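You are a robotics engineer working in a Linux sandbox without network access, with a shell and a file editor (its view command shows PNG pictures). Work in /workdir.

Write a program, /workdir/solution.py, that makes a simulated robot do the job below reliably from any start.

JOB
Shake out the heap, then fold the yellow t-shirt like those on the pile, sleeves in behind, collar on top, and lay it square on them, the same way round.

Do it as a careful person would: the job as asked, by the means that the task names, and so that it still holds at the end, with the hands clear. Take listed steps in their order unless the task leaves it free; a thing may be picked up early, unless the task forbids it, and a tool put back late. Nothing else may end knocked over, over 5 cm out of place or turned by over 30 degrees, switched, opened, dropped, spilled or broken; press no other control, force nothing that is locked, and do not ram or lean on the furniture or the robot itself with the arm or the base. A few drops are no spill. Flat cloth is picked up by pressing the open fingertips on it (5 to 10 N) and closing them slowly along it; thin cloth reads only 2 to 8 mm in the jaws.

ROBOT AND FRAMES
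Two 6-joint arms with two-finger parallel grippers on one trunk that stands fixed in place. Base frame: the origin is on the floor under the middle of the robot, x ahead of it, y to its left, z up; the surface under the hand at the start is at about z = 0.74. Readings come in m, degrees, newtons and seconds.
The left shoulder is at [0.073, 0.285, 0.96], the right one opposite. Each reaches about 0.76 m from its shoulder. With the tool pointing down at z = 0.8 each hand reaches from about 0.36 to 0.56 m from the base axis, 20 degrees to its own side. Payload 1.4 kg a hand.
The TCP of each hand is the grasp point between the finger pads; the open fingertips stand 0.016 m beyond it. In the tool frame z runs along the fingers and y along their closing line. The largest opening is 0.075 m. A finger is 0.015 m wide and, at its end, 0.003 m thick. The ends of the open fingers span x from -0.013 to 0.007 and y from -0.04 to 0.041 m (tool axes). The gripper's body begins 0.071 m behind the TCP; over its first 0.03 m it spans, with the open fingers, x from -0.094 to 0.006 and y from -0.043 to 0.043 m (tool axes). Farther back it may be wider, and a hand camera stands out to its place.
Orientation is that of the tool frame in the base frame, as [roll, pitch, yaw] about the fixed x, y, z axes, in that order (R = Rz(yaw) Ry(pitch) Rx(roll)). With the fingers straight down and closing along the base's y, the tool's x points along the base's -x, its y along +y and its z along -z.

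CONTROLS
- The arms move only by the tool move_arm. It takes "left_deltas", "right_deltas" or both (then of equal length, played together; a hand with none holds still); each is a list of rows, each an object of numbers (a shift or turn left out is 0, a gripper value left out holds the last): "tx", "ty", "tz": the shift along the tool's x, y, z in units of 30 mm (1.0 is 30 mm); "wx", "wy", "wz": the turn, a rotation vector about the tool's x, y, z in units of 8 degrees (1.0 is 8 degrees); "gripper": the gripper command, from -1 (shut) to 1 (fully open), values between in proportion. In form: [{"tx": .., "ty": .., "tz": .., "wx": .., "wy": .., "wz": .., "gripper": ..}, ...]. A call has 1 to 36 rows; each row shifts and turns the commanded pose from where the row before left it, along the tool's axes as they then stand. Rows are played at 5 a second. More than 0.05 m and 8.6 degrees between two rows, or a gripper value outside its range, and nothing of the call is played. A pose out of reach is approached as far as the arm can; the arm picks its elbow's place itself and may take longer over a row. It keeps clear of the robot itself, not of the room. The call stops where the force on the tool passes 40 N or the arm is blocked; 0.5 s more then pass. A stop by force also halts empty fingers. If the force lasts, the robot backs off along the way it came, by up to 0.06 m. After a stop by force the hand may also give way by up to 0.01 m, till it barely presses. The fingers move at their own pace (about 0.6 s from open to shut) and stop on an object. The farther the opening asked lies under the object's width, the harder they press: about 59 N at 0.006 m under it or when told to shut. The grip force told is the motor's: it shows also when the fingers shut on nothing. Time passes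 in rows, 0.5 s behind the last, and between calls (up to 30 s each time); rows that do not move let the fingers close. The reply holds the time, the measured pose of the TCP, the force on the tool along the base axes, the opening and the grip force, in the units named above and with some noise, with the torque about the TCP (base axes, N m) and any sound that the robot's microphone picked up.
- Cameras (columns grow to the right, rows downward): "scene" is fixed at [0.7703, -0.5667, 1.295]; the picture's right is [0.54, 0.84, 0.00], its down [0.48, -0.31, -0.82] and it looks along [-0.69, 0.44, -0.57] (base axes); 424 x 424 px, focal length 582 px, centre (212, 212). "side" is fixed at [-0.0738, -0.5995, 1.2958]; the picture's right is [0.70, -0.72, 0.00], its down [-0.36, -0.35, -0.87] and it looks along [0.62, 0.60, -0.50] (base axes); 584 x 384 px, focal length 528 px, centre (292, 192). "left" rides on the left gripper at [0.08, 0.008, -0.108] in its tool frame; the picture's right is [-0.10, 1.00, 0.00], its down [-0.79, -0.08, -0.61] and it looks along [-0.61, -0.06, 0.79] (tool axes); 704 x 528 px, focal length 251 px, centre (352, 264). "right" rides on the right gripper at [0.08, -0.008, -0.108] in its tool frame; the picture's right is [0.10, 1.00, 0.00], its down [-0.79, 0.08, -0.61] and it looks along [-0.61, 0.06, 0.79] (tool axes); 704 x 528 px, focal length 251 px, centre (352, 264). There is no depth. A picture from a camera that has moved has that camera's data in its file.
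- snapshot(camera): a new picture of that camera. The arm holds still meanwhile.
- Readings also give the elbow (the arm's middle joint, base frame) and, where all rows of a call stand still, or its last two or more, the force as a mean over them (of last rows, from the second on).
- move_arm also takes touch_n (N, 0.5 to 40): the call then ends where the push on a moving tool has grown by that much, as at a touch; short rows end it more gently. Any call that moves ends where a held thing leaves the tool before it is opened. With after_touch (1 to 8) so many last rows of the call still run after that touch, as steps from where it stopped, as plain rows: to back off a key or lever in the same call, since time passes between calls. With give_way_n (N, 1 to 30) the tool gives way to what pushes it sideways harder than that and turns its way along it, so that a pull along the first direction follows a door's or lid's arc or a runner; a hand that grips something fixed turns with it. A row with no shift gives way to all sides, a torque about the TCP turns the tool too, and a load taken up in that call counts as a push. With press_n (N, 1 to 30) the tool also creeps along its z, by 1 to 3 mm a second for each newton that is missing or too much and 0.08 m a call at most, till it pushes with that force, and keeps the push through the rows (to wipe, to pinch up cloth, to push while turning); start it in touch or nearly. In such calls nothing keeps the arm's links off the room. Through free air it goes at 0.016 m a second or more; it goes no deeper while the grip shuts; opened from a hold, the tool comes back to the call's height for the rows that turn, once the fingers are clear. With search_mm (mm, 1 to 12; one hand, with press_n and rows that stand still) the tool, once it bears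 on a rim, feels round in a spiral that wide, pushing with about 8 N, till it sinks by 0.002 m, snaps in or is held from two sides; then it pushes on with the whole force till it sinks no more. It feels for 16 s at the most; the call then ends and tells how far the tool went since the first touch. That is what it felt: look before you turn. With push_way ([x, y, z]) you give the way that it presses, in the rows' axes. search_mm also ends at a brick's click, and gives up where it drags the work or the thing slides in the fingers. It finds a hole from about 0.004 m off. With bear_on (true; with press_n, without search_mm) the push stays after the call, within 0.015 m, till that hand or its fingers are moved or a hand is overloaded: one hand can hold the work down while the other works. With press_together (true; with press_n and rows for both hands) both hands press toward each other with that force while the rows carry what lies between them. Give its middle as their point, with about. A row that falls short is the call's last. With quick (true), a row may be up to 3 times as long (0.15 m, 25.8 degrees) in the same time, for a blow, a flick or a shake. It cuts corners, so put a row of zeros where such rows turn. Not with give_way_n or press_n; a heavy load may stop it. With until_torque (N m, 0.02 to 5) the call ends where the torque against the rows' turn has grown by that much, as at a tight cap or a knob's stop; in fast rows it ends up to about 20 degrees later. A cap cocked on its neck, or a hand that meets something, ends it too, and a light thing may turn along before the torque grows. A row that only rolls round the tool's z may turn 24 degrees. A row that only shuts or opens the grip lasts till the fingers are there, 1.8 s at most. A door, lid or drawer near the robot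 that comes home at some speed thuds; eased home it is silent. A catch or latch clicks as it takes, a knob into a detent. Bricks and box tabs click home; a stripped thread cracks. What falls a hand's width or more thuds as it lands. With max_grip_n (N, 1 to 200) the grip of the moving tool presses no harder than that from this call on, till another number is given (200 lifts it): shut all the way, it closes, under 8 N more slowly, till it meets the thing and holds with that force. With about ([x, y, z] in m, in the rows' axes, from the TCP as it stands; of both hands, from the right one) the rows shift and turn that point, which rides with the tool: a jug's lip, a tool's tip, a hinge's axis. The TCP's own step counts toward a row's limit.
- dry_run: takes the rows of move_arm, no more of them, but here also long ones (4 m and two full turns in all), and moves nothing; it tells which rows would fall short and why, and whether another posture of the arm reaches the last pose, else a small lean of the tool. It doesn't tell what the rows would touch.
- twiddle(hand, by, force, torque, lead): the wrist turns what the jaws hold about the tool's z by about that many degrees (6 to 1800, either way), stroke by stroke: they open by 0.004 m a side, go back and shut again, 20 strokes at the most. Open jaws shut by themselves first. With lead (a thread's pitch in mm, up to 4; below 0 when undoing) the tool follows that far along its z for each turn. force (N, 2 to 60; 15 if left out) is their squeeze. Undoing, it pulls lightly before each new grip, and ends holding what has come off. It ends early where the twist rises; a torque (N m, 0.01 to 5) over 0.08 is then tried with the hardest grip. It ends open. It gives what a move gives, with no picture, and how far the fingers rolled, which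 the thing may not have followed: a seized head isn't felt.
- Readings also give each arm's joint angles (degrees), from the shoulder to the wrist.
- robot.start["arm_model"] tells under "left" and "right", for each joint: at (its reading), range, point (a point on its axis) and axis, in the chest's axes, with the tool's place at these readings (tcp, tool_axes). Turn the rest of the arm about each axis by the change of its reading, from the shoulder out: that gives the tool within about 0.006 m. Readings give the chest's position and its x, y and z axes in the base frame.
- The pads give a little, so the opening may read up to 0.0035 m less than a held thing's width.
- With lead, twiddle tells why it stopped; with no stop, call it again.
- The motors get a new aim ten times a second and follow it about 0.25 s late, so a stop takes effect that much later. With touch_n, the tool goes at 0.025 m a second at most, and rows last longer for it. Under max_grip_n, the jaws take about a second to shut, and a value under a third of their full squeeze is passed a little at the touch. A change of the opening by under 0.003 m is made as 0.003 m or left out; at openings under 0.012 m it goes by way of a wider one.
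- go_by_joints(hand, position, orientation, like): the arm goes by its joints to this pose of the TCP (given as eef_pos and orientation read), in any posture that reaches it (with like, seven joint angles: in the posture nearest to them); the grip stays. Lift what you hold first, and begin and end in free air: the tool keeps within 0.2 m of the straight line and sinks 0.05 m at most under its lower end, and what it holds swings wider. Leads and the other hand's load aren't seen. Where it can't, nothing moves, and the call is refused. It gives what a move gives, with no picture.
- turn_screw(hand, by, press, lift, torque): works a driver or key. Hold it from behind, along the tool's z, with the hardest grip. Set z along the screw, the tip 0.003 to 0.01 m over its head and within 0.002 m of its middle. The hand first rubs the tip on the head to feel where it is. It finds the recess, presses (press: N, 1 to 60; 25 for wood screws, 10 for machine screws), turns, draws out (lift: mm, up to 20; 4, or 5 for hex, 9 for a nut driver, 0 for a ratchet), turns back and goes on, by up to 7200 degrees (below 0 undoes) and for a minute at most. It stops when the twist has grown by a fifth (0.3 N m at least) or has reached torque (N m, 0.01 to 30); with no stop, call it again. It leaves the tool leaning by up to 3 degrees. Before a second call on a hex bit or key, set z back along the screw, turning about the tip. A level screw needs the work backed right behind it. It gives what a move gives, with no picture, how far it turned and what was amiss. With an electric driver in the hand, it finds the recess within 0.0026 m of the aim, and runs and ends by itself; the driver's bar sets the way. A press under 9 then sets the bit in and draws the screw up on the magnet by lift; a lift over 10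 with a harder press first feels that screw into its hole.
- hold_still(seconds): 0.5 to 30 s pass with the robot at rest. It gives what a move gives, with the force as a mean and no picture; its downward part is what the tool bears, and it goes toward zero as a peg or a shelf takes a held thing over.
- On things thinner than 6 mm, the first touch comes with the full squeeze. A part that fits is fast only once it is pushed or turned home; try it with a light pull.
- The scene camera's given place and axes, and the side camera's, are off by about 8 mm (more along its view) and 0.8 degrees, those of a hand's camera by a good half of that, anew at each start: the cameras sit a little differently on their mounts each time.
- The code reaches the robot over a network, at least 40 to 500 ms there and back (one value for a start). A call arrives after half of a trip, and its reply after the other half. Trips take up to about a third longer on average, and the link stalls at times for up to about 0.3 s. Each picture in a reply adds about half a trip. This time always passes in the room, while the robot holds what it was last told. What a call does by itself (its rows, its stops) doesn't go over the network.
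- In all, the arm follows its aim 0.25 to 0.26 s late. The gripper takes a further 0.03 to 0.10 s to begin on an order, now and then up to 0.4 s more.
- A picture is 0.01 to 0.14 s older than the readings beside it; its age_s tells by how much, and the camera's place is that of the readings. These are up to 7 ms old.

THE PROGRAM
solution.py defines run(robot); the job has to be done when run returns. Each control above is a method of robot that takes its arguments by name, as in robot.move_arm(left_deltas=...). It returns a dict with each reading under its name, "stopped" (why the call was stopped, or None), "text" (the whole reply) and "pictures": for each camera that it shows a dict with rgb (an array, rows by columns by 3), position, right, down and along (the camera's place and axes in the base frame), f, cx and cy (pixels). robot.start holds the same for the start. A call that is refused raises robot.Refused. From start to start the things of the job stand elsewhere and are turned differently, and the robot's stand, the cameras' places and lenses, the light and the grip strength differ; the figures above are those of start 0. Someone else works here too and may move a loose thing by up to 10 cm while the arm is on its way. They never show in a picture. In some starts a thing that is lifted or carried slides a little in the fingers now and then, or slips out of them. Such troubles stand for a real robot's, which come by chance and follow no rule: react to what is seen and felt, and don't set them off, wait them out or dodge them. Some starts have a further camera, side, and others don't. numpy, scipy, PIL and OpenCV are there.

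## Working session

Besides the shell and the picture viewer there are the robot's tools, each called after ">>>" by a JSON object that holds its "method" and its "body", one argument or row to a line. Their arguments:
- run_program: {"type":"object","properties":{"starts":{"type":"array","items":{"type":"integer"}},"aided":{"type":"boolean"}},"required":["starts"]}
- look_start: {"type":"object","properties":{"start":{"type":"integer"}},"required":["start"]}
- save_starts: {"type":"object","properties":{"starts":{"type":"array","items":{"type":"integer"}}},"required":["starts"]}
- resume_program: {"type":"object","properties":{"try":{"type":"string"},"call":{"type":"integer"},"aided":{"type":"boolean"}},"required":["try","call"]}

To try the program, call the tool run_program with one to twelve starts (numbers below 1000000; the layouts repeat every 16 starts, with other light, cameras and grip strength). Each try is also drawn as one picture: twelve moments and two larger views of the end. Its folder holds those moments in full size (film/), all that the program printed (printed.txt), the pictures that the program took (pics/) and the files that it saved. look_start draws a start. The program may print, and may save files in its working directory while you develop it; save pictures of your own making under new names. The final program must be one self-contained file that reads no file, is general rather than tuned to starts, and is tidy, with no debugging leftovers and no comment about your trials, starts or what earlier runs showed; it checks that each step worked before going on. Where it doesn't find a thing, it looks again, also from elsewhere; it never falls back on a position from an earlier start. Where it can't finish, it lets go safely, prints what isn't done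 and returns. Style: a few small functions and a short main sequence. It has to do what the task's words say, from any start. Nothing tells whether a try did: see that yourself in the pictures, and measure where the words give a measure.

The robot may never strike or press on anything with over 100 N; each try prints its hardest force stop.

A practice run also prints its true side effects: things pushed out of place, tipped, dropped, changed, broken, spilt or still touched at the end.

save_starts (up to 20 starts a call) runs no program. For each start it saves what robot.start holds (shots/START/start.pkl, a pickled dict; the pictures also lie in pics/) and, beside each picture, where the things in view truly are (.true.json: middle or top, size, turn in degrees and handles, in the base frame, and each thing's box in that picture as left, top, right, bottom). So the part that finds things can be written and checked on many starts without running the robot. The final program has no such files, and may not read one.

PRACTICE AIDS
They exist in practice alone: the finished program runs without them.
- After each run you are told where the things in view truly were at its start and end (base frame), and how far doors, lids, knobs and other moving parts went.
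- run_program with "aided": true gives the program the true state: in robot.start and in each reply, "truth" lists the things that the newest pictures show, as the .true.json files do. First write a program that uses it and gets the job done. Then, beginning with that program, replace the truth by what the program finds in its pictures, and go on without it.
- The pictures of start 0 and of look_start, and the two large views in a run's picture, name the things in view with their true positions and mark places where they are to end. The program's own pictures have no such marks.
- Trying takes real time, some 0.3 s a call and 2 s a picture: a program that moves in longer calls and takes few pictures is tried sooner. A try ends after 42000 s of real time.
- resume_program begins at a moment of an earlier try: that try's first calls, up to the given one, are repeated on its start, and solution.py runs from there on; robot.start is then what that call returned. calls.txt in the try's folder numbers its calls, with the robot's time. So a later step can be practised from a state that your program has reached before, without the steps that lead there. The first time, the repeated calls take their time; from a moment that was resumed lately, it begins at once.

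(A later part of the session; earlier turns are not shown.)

View /workdir/dev/m1.png

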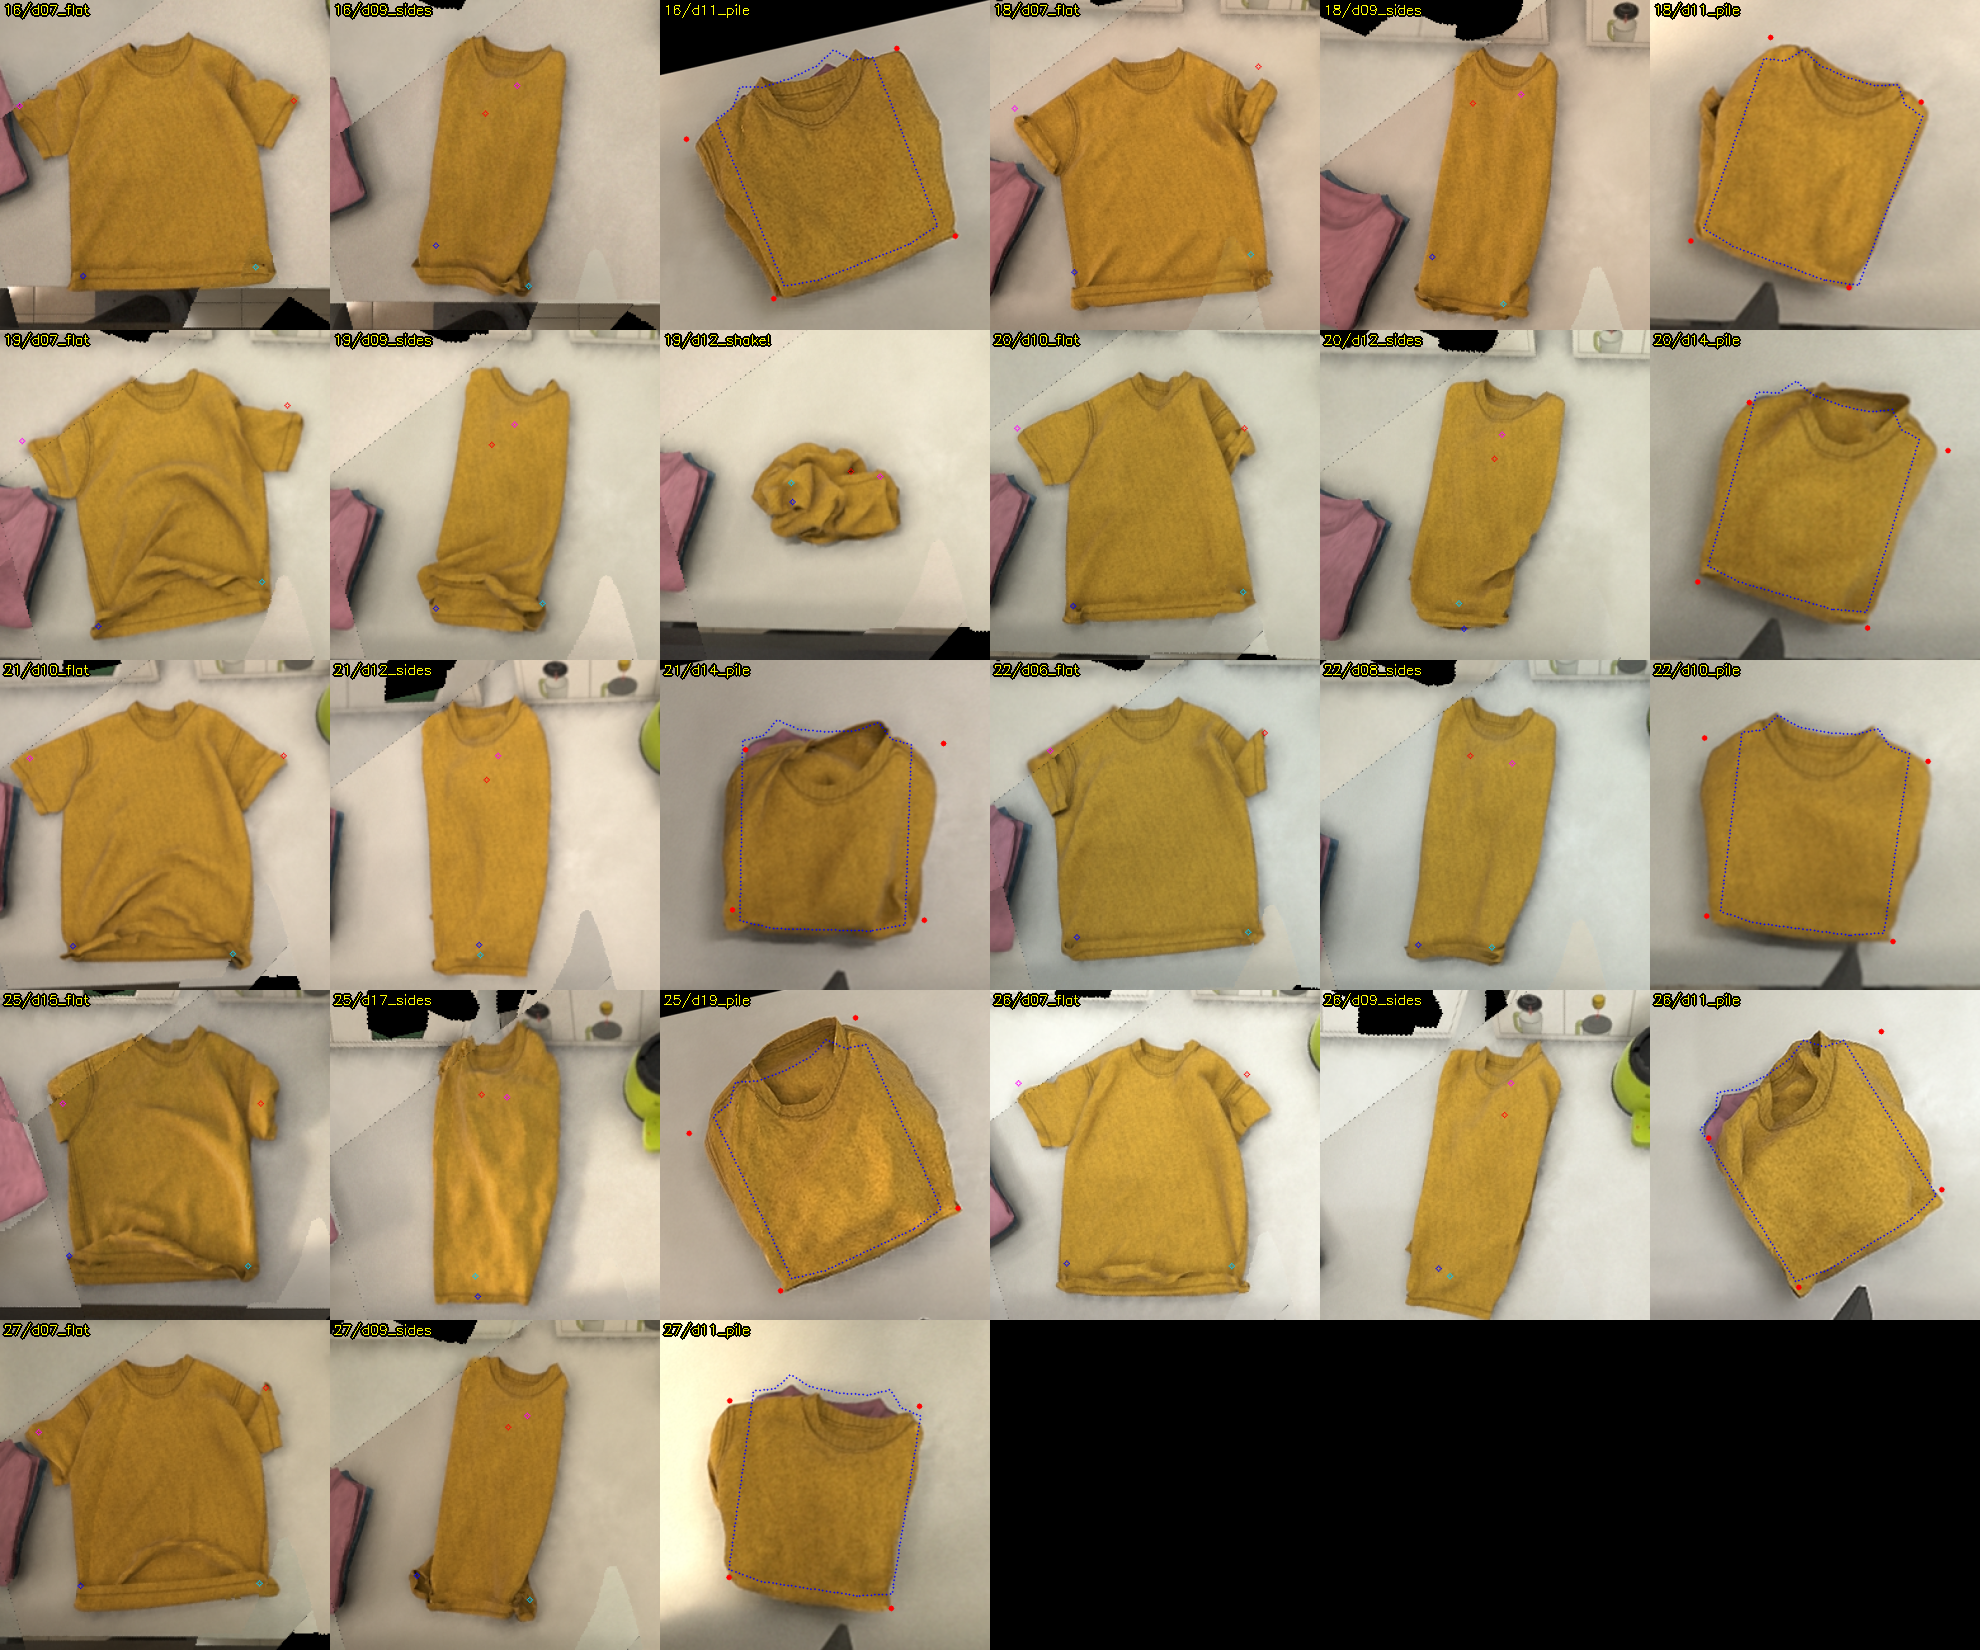

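```bash
cd /workdir && ls src dev runs | head -150 && wc -l src/*
```

```text
dev:
abc.py
acc.py
ba.py
ba0.pkl
ba1.pkl
ba10.pkl
ba11.pkl
ba2.pkl
ba3.pkl
ba4.pkl
ba5.pkl
ba6.pkl
ba7.pkl
ba8.pkl
ba9.pkl
base.py
brief.sh
calls.py
choose.py
dbg.py
dry.py
dry.sh
edit.py
exp10.py
exp2.py
exp3.py
exp4.py
exp5.py
exp6.py
exp7.py
exp8.py
exp9.py
exp_cal.py
face.py
face2.py
faces.pkl
fitarm.py
fitarm2.py
fitbody.py
fitbody2.py
fitm.py
hires.py
hull.py
land.py
m1.png
m2.png
mont.py
neck.py
o.png
ortho0.py
pile.py
res.sh
rows.pkl
rowsdata.py
show.py
src_ctx5
states.py
stops.py
tcal.py
tips.py
top.log
variant.txt
viewsearch.py
zoom.py

runs:
002_start0
003_start0
003_start1
003_start10
003_start11
003_start2
003_start3
003_start4
003_start5
003_start6
003_start7
003_start8
003_start9
004_start0
004_start1
004_start10
004_start11
004_start14
004_start2
004_start3
004_start4
004_start5
004_start6
004_start7
004_start8
005_start0
005_start1
005_start10
005_start11
005_start14
005_start2
005_start3
005_start4
005_start5
005_start6
005_start7
005_start8
006_start8
007_start8
008_start0
008_start3
008_start5
009_start0
009_start1
009_start10
009_start11
009_start14
009_start2
009_start3
009_start4
009_start5
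009_start6
009_start7
009_start8
010_start0
010_start3
010_start5
011_start0
011_start1
011_start10
011_start11
011_start2
011_start3
011_start4
011_start5
011_start6
011_start7
011_start8
011_start9
012_start11
013_start7
014_start11
015_start11
016_start11
017_start5
018_start5
019_start5
020_start5
021_start5
022_start5
023_start5
024_start5
025_start16
   15 src/a_head.py
  201 src/b_arm.py
   80 src/c_calib.py
  163 src/d_see.py
  202 src/e_scene.py
  147 src/f_handle.py
  207 src/g_job.py
 1015 total
```

```bash
cd /workdir && cat src/g_job.py && cat src/f_handle.py
```

```text
# ---------------------------------------------------------------- the steps of the job

def corner(mask, score, inset=0.017):
    """A place just inside the cloth's edge where the score is highest."""
    points = MAP[mask]
    tip = points[score(points).argmax()]
    return tip + inset * unit(points[abs(points - tip) < 0.04].mean() - tip)


def trailing_end(rig, scene, hand, way):
    view = rig.see(hand)
    DUMP(rig, 'tip', [view])
    rgb, seen = table_map(view)
    return corner(largest_patch(yellow(rgb) & seen), lambda points: (points / way).real - 3 * scene.awkward(hand, points))


def spread_place(scene):
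    return scene.best_place([0.25j, -0.25j, 0.33 - 0.17j, 0.33 + 0.17j], 10,
                            {"left": [0.22j, 0.31 + 0.12j], "right": -0.22j}, 0.32 + 0.22j)


def spread(hold, place, length):
    hold.stretch(0.6)
    shake(hold.rig, HANDS)
    hold.lay(place, length, 0.045)


def shake_out(rig, scene, failed, side):
    """Hang the shirt from a corner, take its lowest point twice over, and spread it between the hands.

    The right hand ends with the side that it began at, so beginning on the left turns the other face up.
    """
    place = spread_place(scene)
    y = place.origin.imag + 0.17
    thin = 1 - cv2.blur(np.float32(scene.shirt), (41, 41))
    rig.move({"left": PARKED["left"]})
    first = corner(scene.shirt, lambda points: read_map(thin, points) + side * (points * towards(70 * failed)).imag
                   - 20 * scene.awkward("right", points))
    pinch(rig, scene, {"right": first})
    rig.move(raised({"right": rig.pose["right"]}, 0.04), {"right": [0.37, y - 0.15, 1.05, 25, 0, 0], "speed": 0.35},
             {"right": [0.37, y - 0.1, 1.4, 80, 0, 0], "speed": 0.4}, quick=True)
    shake(rig, ["right"])
    rig.move({"right": [0.36, y, TABLE + 0.52, 60, 0, 0]},
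             {"right": [0.34, y - 0.33, TABLE + 0.2, 30, 0, 0], "left": [0.27, y + 0.04, 0.985, 5, 0, 30]})
    pinch(rig, scene, {"left": trailing_end(rig, scene, "left", 1j)})
    rig.move({"right_opening": 0.075, "rows": 1}, {"right": [0.25, -0.58, 1.0, 10, 0, 0], **raised({"left": rig.pose["left"]}, 0.15)})
    rig.move({"left": [0.32, -0.2, 1.4, 85, 0, 0], "speed": 0.4}, quick=True)
    shake(rig, ["left"])
    rig.move({"left": [0.32, -0.3, TABLE + 0.53, 75, 0, 0]}, {"left": [0.34, -0.02, TABLE + 0.27, 45, 0, 0]},
             {"right": [0.26, -0.36, 0.985, 5, 0, 0]})
    ways = pinch(rig, scene, {"right": trailing_end(rig, scene, "right", -1j)})
    hold = Hold(rig, scene, {**ways, "left": unit(flat(rig.true_tool("left")[1][:, 1]))})
    hold.span = 0.38
    hold.move(raised({"right": rig.pose["right"]}, 0.1), hold.step(place.at(0.17), place.way, TABLE + 0.46))
    spread(hold, place, 0.33)


def spread_by_sleeves(rig, scene, failed, top, side):
    """With one sleeve and the collar lying flat, take that sleeve's end and the other shoulder."""
    cuff = np.linspace(SLEEVE_END, CUFF_END, 6) - 0.005 - 0.016j
    cuff = top.at(cuff.real + 1j * side * cuff.imag)
    ends = [cuff[scene.awkward("left" if side * top.way.real > 0 else "right", cuff).argmin()],
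            top.at(SHOULDER_END.real - 0.015 - 1j * side * SHOULDER_END.imag)]
    left, right = sorted((scene.on_cloth(end) for end in ends), key=lambda end: -(end / towards(20)).imag)
    place = spread_place(scene)
    hold = take(rig, scene, left, right, opening=0.033 + 0.005 * failed)
    hold.lift(place.at(0.15), place.way, TABLE + 0.52)
    spread(hold, place, 0.36)


def hem_corner(scene, hand, hem):
    """The hem's edge, half a pinch in from its corner on this hand's side."""
    side = -1 if hand == "left" else 1
    end, outward = hem.at(HEM_END.real + 1j * side * HEM_END.imag), hem.way * unit(1j * side - 1)
    tip = corner(scene.seen_by[hand], lambda points: (points / outward).real - 15 * abs(points - end) ** 2, 0)
    return scene.edge_from(hand, scene.on_cloth(tip + hem.way * (0.02 - 0.019j * side)), -hem.way)


def lay_flat(rig, scene, failed, hem):
    """Take both corners of the hem and lay the shirt out with its collar away from the robot."""
    shape = [0.155j, -0.155j, 0.2 - 0.17j, 0.28 - 0.23j, 0.4 - 0.15j, 0.4 + 0.12j, 0.28 + 0.17j]
    place = scene.best_place(shape, 5, {"left": [0.145j, 0.09j], "right": [-0.145j, 0.38 + 0.09j]}, 0.41 + 0.15j)
    left, right = (hem_corner(scene, hand, hem) + (0.002 + 0.004 * failed) * hem.way for hand in HANDS)
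    hold = take(rig, scene, left, right, 1j * hem.way, opening=0.04)
    hold.lift(place.at(0.18), place.way, TABLE + 0.55)
    hold.stretch(0.35, 0.015)
    shake(rig, HANDS)
    DUMP(rig, 'hemhang', fixed=True)
    hold.lay(place, 0.41, 0)


def fold_sides(rig, scene, failed, shirt):
    """Lift the shirt by its left fold line and drape it right and back left, so that both sides go under."""
    left, right = (scene.edge_from("left", shirt.at(-0.32), side * shirt.way) for side in (1j, -1j))
    hem = scene.edge_from("left", left + (right - left) / 4, -shirt.way) + (np.arange(0.03, 0.08, 0.002) + 0.02 * failed) * shirt.way
    hem = hem[scene.awkward("left", hem).argmin()]
    shoulder = scene.edge_from("right", shirt.at(-0.12 + 1j * HALF_WIDTH), shirt.way) - (0.012 + 0.005 * failed) * shirt.way
    place = scene.best_place([-0.03 + 0.09j, -0.03 - 0.09j, 0.4 - 0.09j, 0.4 + 0.09j], -10,
                             {"left": [0.09j, 0.18 + 0.09j], "right": [0.36 + 0.09j, 0.18 - 0.09j]}, -0.1j)
    hold = take(rig, scene, hem, shoulder, 1j * shirt.way, place.way / shirt.way, 0.038)
    hold.lift(place.at(0.18 + 0.066j), 1j * place.way, TABLE + 0.37)
    hold.stretch(0.41, 0.012)

    def over(across, height, lean=0, speed=0.15):
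        near, far = place.at(0.18 + np.array([-0.5, 0.5]) * hold.span + 1j * across)
        return hold.steps((near + far) / 2, 1j * unit(far - near), TABLE + height, lean, speed)

    half = np.array([0.082, 0.086])
    DUMP(rig, 'sidehang', fixed=True)
    hold.move(*over(0.15 - half, 0.15 + 2 * half, 0, 0.08), *over(-0.02 - half, 2 * half))
    hold.move(*over(0.02 - half, 2 * half - 0.005, 0, 0.1), *over(half - 0.03, 0.04, -30), *over(half, 0.012, -35, 0.06))
    let_go(rig, scene, HANDS)


def fold_onto_pile(rig, scene, failed, strip):
    """Lift the strip by its middle and lay it on the pile doubled, the collar's half on top."""
    pile, inset = scene.pile, 0.018 + 0.005 * failed
    left, right = (scene.edge_from(hand, strip.at(-HALF_LENGTH), side * strip.way) - inset * side * strip.way
                   for hand, side in zip(HANDS, (1j, -1j)))
    hold = take(rig, scene, left, right, strip.way, pile.way / strip.way, 0.045)
    hold.span += 0.004
    hold.lift(hold.middle, hold.way, PILE_TOP + HALF_LENGTH + 0.04)
    hold.move(*hold.steps(pile.at(0.01), pile.way, PILE_TOP + HALF_LENGTH + 0.03, 0, 0.15))
    rig.wait(1.0)
    DUMP(rig, 'halfhang', fixed=True)
    hold.move(*hold.steps(pile.at(0.01), pile.way, PILE_TOP + HALF_LENGTH + 0.005, 0, 0.06),
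              *hold.steps(pile.at(0.025 - HALF_LENGTH), pile.way, PILE_TOP + 0.04, 15, 0.13),
              *hold.steps(pile.at(0.005 - HALF_LENGTH), pile.way, PILE_TOP + 0.018, 15, 0.06))
    let_go(rig, scene, HANDS)


def take_off_pile(rig, scene, failed, cloth):
    """Lift a badly laid shirt off the pile by its thickest part, to begin anew."""
    pinch(rig, scene, {"left": MAP.flat[distance_to(cloth).argmin()]}, height=PILE_TOP + 0.012 - 0.003 * failed)
    rig.move(raised({"left": rig.pose["left"]}, 0.15))
    put_down(rig, scene)


# ---------------------------------------------------------------- choosing the next step

def on_pile(scene):
    """The map of the shirt if it lies on the pile, else None."""
    cloth = largest_patch(yellow(scene.at_height(PILE_TOP + 0.012)))
    if area(cloth & (scene.to_pile > 0.07)) < 0.003 < area(cloth):
        return cloth


def possible_steps(scene):
    """The steps that suit the way the shirt lies on the table, the one nearest to the end first."""
    edge, side = outline(scene.shirt), -1
    strip, hem = match(edge, STRIP, (-54, 55)), match(edge, HEM, (130, 240))
    top, top_side = max((match(edge, LEFT_TOP, (-80, 40)), 1), (match(edge, RIGHT_TOP, (-20, 100)), -1), key=lambda one: one[0].share)
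    LOG(RIG[0], 'area %.3f' % area(scene.shirt), *('%s %.2f %d' % (n, f.share, np.angle(f.way, deg=True)) for n, f in dict(strip=strip, hem=hem, top=top).items()))
    if area(scene.shirt) > 0.102 and hem.share < 0.8:
        shirt = match(edge, FLAT, (-54, 55))
        collar = scene.collar(shirt)
        if collar:
            yield fold_sides, Fit(collar, unit(collar - MAP[scene.shirt & (shirt.own(MAP).real < -0.28)].mean()), 1)
        else:
            side = 1
    elif stray(edge, strip, STRIP) < 0.06:
        collar = scene.collar(strip)
        LOG(RIG[0], 'strip stray %.3f' % stray(edge, strip, STRIP), collar and np.round(strip.own(collar), 3))
        if collar and stray(edge, strip, STRIP) < 0.045:
            yield fold_onto_pile, strip._replace(origin=strip.at(strip.own(collar).real))
    elif top.share > max(0.78, hem.share):
        if scene.collar(top):
            yield spread_by_sleeves, top, top_side
        else:
            side = 1
    elif hem.share > 0.66:
        yield lay_flat, hem
    yield shake_out, side


def next_step(scene, taken):
    """The next step with its arguments, or None once the shirt lies square on the pile."""
    if not taken:
        return shake_out, 0
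    cloth = on_pile(scene)
    if cloth is not None:
        LOG(RIG[0], 'pile stray %.3f' % stray(outline(cloth), scene.pile, FOLDED))
        return None if stray(outline(cloth), scene.pile, FOLDED) < 0.035 else (take_off_pile, cloth)
    return next(step for step in possible_steps(scene) if step[0] is shake_out or taken[-3:] != [step[0]] * 3)


def work(rig, scene):
    taken, failed = [], 0
    while len(taken) < 45 and failed < 8:
        try:
            if failed:
                put_down(rig, scene)
            scene.look(rig)
            DUMP(rig, 'after_%s' % (taken and NAMES[taken[-1].__name__] + '!' * (failed > 0) or None), scene.views)
            step = next_step(scene, taken)
            if step is None:
                return True
            if ENOUGH(rig, step[0]): break
            taken.append(step[0])
            step[0](rig, scene, failed % 3, *step[1:])
            failed = 0
        except Interrupted as reason:
            LOG(rig, 'INTERRUPTED', reason)
            failed += 1
    return False


# ---------------------------------------------------------------- handling cloth

PINCH_OPENING, THINNEST = 0.03, 0.0006


def raised(poses, by):
    return {hand: pose + np.array([0, 0, by, 0, 0, 0]) for hand, pose in poses.items()}


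def openings(hands, width):
    return {hand + "_opening": width for hand in hands}


def axes_at(poses):
    return {hand: tool_at(hand, joints_for(hand, pose))[1] for hand, pose in poses.items()}


def way_up(rig, scene, poses, heights):
    """Poses straight above these, turned no more than need be."""
    places, axes = {hand: flat(pose) for hand, pose in poses.items()}, axes_at(poses)
    floor, way = max(pose[2] for pose in poses.values()), [poses]
    for height in heights:
        way.append(postures(rig, scene, places, floor + height, axes, way[-1]))
    return way[1:]


def pinch(rig, scene, places, closing=None, turning=1, opening=PINCH_OPENING, height=TABLE):
    """Press the open fingertips on the cloth and close them along it. Returns the ways in which they closed."""
    wanted = {}
    for hand, place in places.items():
        natural = 1j * unit(place - flat(SHOULDER[hand]))
        way = closing or natural
        wanted[hand] = pointing(way * np.sign((way * np.sqrt(turning + 0j) / natural).real))
    poses = raised(postures(rig, scene, places, height - 0.012, wanted), 0.012)
    top, *way_down = way_up(rig, scene, poses, (0.012, 0.04, 0.08, 0.12))[::-1]
    rig.move(*travel(rig, scene, top, opening), *way_down, {**raised(poses, -0.009), "rows": 2})
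    given = {hand: rig.true_tool(hand)[0][2] - rig.pose[hand][2] for hand in places}
    LOG(rig, 'pressed', {h: (round(g * 1e3, 1), rig.reading[h + '_wrist_force'][2], poses[h].round(3).tolist()) for h, g in given.items()})
    if min(given.values()) < 0.006:
        rig.move({hand: rig.pose[hand] - [0, 0, max(0.011 - given[hand], 0), 0, 0, 0] for hand in places})
    ways = {hand: unit(flat(axes[:, 1])) for hand, axes in axes_at(poses).items()}
    pressed = {hand: rig.pose[hand] for hand in places}

    def closed_to(width):
        return {**raised(pressed, 0.1 * width), **openings(places, width), "rows": 2}

    rig.move(*map(closed_to, np.linspace(opening, 0.013, round(opening / 0.01))[1:]), {**closed_to(0), "rows": 1}, {"rows": 2})
    LOG(rig, 'shut', [(h, rig.width(h)) for h in places])
    check_hold(rig, places, 0.0012)
    return ways


def check_hold(rig, hands, thinnest=THINNEST):
    if min(rig.width(hand) for hand in hands) < thinnest:
        raise Interrupted("the cloth is not in the fingers")


def let_go(rig, scene, hands):
    """Open the fingers and lift them out of the cloth."""
    here = {hand: rig.pose[hand] for hand in hands}
    rig.move({**raised(here, 0.002), **openings(hands, PINCH_OPENING), "rows": 1}, {"rows": 2},
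             *way_up(rig, scene, here, (0.015, 0.035, 0.07, 0.105, 0.14)))


def shake(rig, hands):
    top = {hand: rig.pose[hand] for hand in hands}
    rig.move(*[raised(top, -0.11), {}, top, {}] * 2, quick=True)
    check_hold(rig, hands)


class Hold:
    """Both hands holding the cloth. Its way points across the line between them, with the left hand on the left."""

    def __init__(self, rig, scene, ways):
        self.rig, self.scene, self.poses = rig, scene, rig.pose
        left, right = (flat(rig.pose[hand]) for hand in HANDS)
        self.middle, self.way, self.span = (left + right) / 2, unit(left - right) / 1j, abs(left - right)
        self.height, self.lean = rig.pose["right"][2], 0
        self.twist = {hand: ways[hand] / self.way for hand in HANDS}

    def step(self, middle, way, height, lean=0):
        self.middle, self.way, self.height, self.lean = middle, way, height, lean
        places = {"left": middle + 0.5j * way * self.span, "right": middle - 0.5j * way * self.span}
        wanted = {hand: pointing(way * self.twist[hand], way * lean) for hand in HANDS}
        self.poses = postures(self.rig, self.scene, places, height, wanted, self.poses)
        return self.poses

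    def steps(self, middle, way, height, lean=0, speed=0.22):
        """Steps of one row each along a straight line; they keep the span while the hands turn."""
        start, first, low, leaning = self.middle, self.way, self.height, self.lean
        angle = np.angle(way / first, deg=True)
        count = int(max(abs(angle) / 7, np.hypot(abs(middle - start), np.abs(height - low).max()) / (0.2 * speed))) + 1
        return [self.step(start + part * (middle - start), first * towards(part * angle), low + part * (height - low),
                          leaning + part * (lean - leaning)) for part in np.arange(1, count + 1) / count]

    def move(self, *steps, quick=False):
        self.rig.move(*steps, quick=quick)
        check_hold(self.rig, HANDS)

    def lift(self, middle, way, height):
        self.move(*self.steps(self.middle, self.way, self.height + 0.085), *self.steps(middle, way, height))

    def stretch(self, most, by=0.025):
        """Part the hands until the cloth between them is taut."""
        while self.span < most:
            self.span += by
            self.move(self.step(self.middle, self.way, self.height))
            pull = flat(np.subtract(self.rig.reading["right_wrist_force"], self.rig.reading["left_wrist_force"])) / 2
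            reached = abs(flat(self.rig.true_tool("left")[0] - self.rig.true_tool("right")[0]))
            LOG(self.rig, 'stretch', round(self.span, 3), round(reached, 3), round((pull / self.way).imag, 1))
            if (pull / self.way).imag > 3:
                self.span = reached - 0.003
                self.move(self.step(self.middle, self.way, self.height))
                return

    def lay(self, place, length, slack):
        """Draw the hanging cloth down onto the table, so that it trails behind the hands."""
        self.move(*self.steps(place.at(length), place.way, TABLE + length + 0.02 + slack), {"rows": 2})
        self.move(*self.steps(place.at(0.015), place.way, TABLE + 0.035 + slack, 20, 0.2),
                  *self.steps(place.origin, place.way, TABLE + 0.012, 20, 0.1))
        let_go(self.rig, self.scene, HANDS)


def take(rig, scene, left, right, closing=None, turning=1, opening=PINCH_OPENING):
    return Hold(rig, scene, pinch(rig, scene, {"left": left, "right": right}, closing, turning, opening))


def back_off(rig, scene):
    """Move the hands up, apart and toward the middle of their reach."""
    places = {hand: flat(pose) + np.clip(0.35 - pose[0], -0.03, 0.03) + 0.04j * (hand == "left") for hand, pose in rig.pose.items()}
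    heights = [pose[2] + np.clip(1.1 - pose[2], -0.03, 0.12) for pose in rig.pose.values()]
    rig.move(postures(rig, scene, places, heights, axes_at(rig.pose), rig.pose))


def put_down(rig, scene):
    """Lower whatever hangs from the hands onto the free table, and let go."""
    holding = [hand for hand in HANDS if THINNEST <= rig.width(hand) < 0.012 and rig.pose[hand][2] > TABLE + 0.12][-1:]
    rig.move({**openings(set(HANDS) - set(holding), 0.04), "rows": 1}, {"rows": 2})
    back_off(rig, scene)
    for hand in holding:
        free = scene.best_place(0.12 + 0.15 * towards(np.arange(0, 360, 45)), 0, dict.fromkeys(HANDS, 0.12), 0.15 - 0.1j).at(0.12)
        rig.move(*travel(rig, scene, {other: PARKED[other] for other in HANDS if other != hand}, 0.04))
        rig.move({hand: [*rig.pose[hand][:2], TABLE + 0.5, 50, 0, 0]}, {hand: [free.real + 0.03, free.imag - 0.06, TABLE + 0.5, 60, 0, 0]},
                 {hand: [free.real, free.imag + 0.03, TABLE + 0.06, 35, 0, 0]})
        let_go(rig, scene, holding)
```

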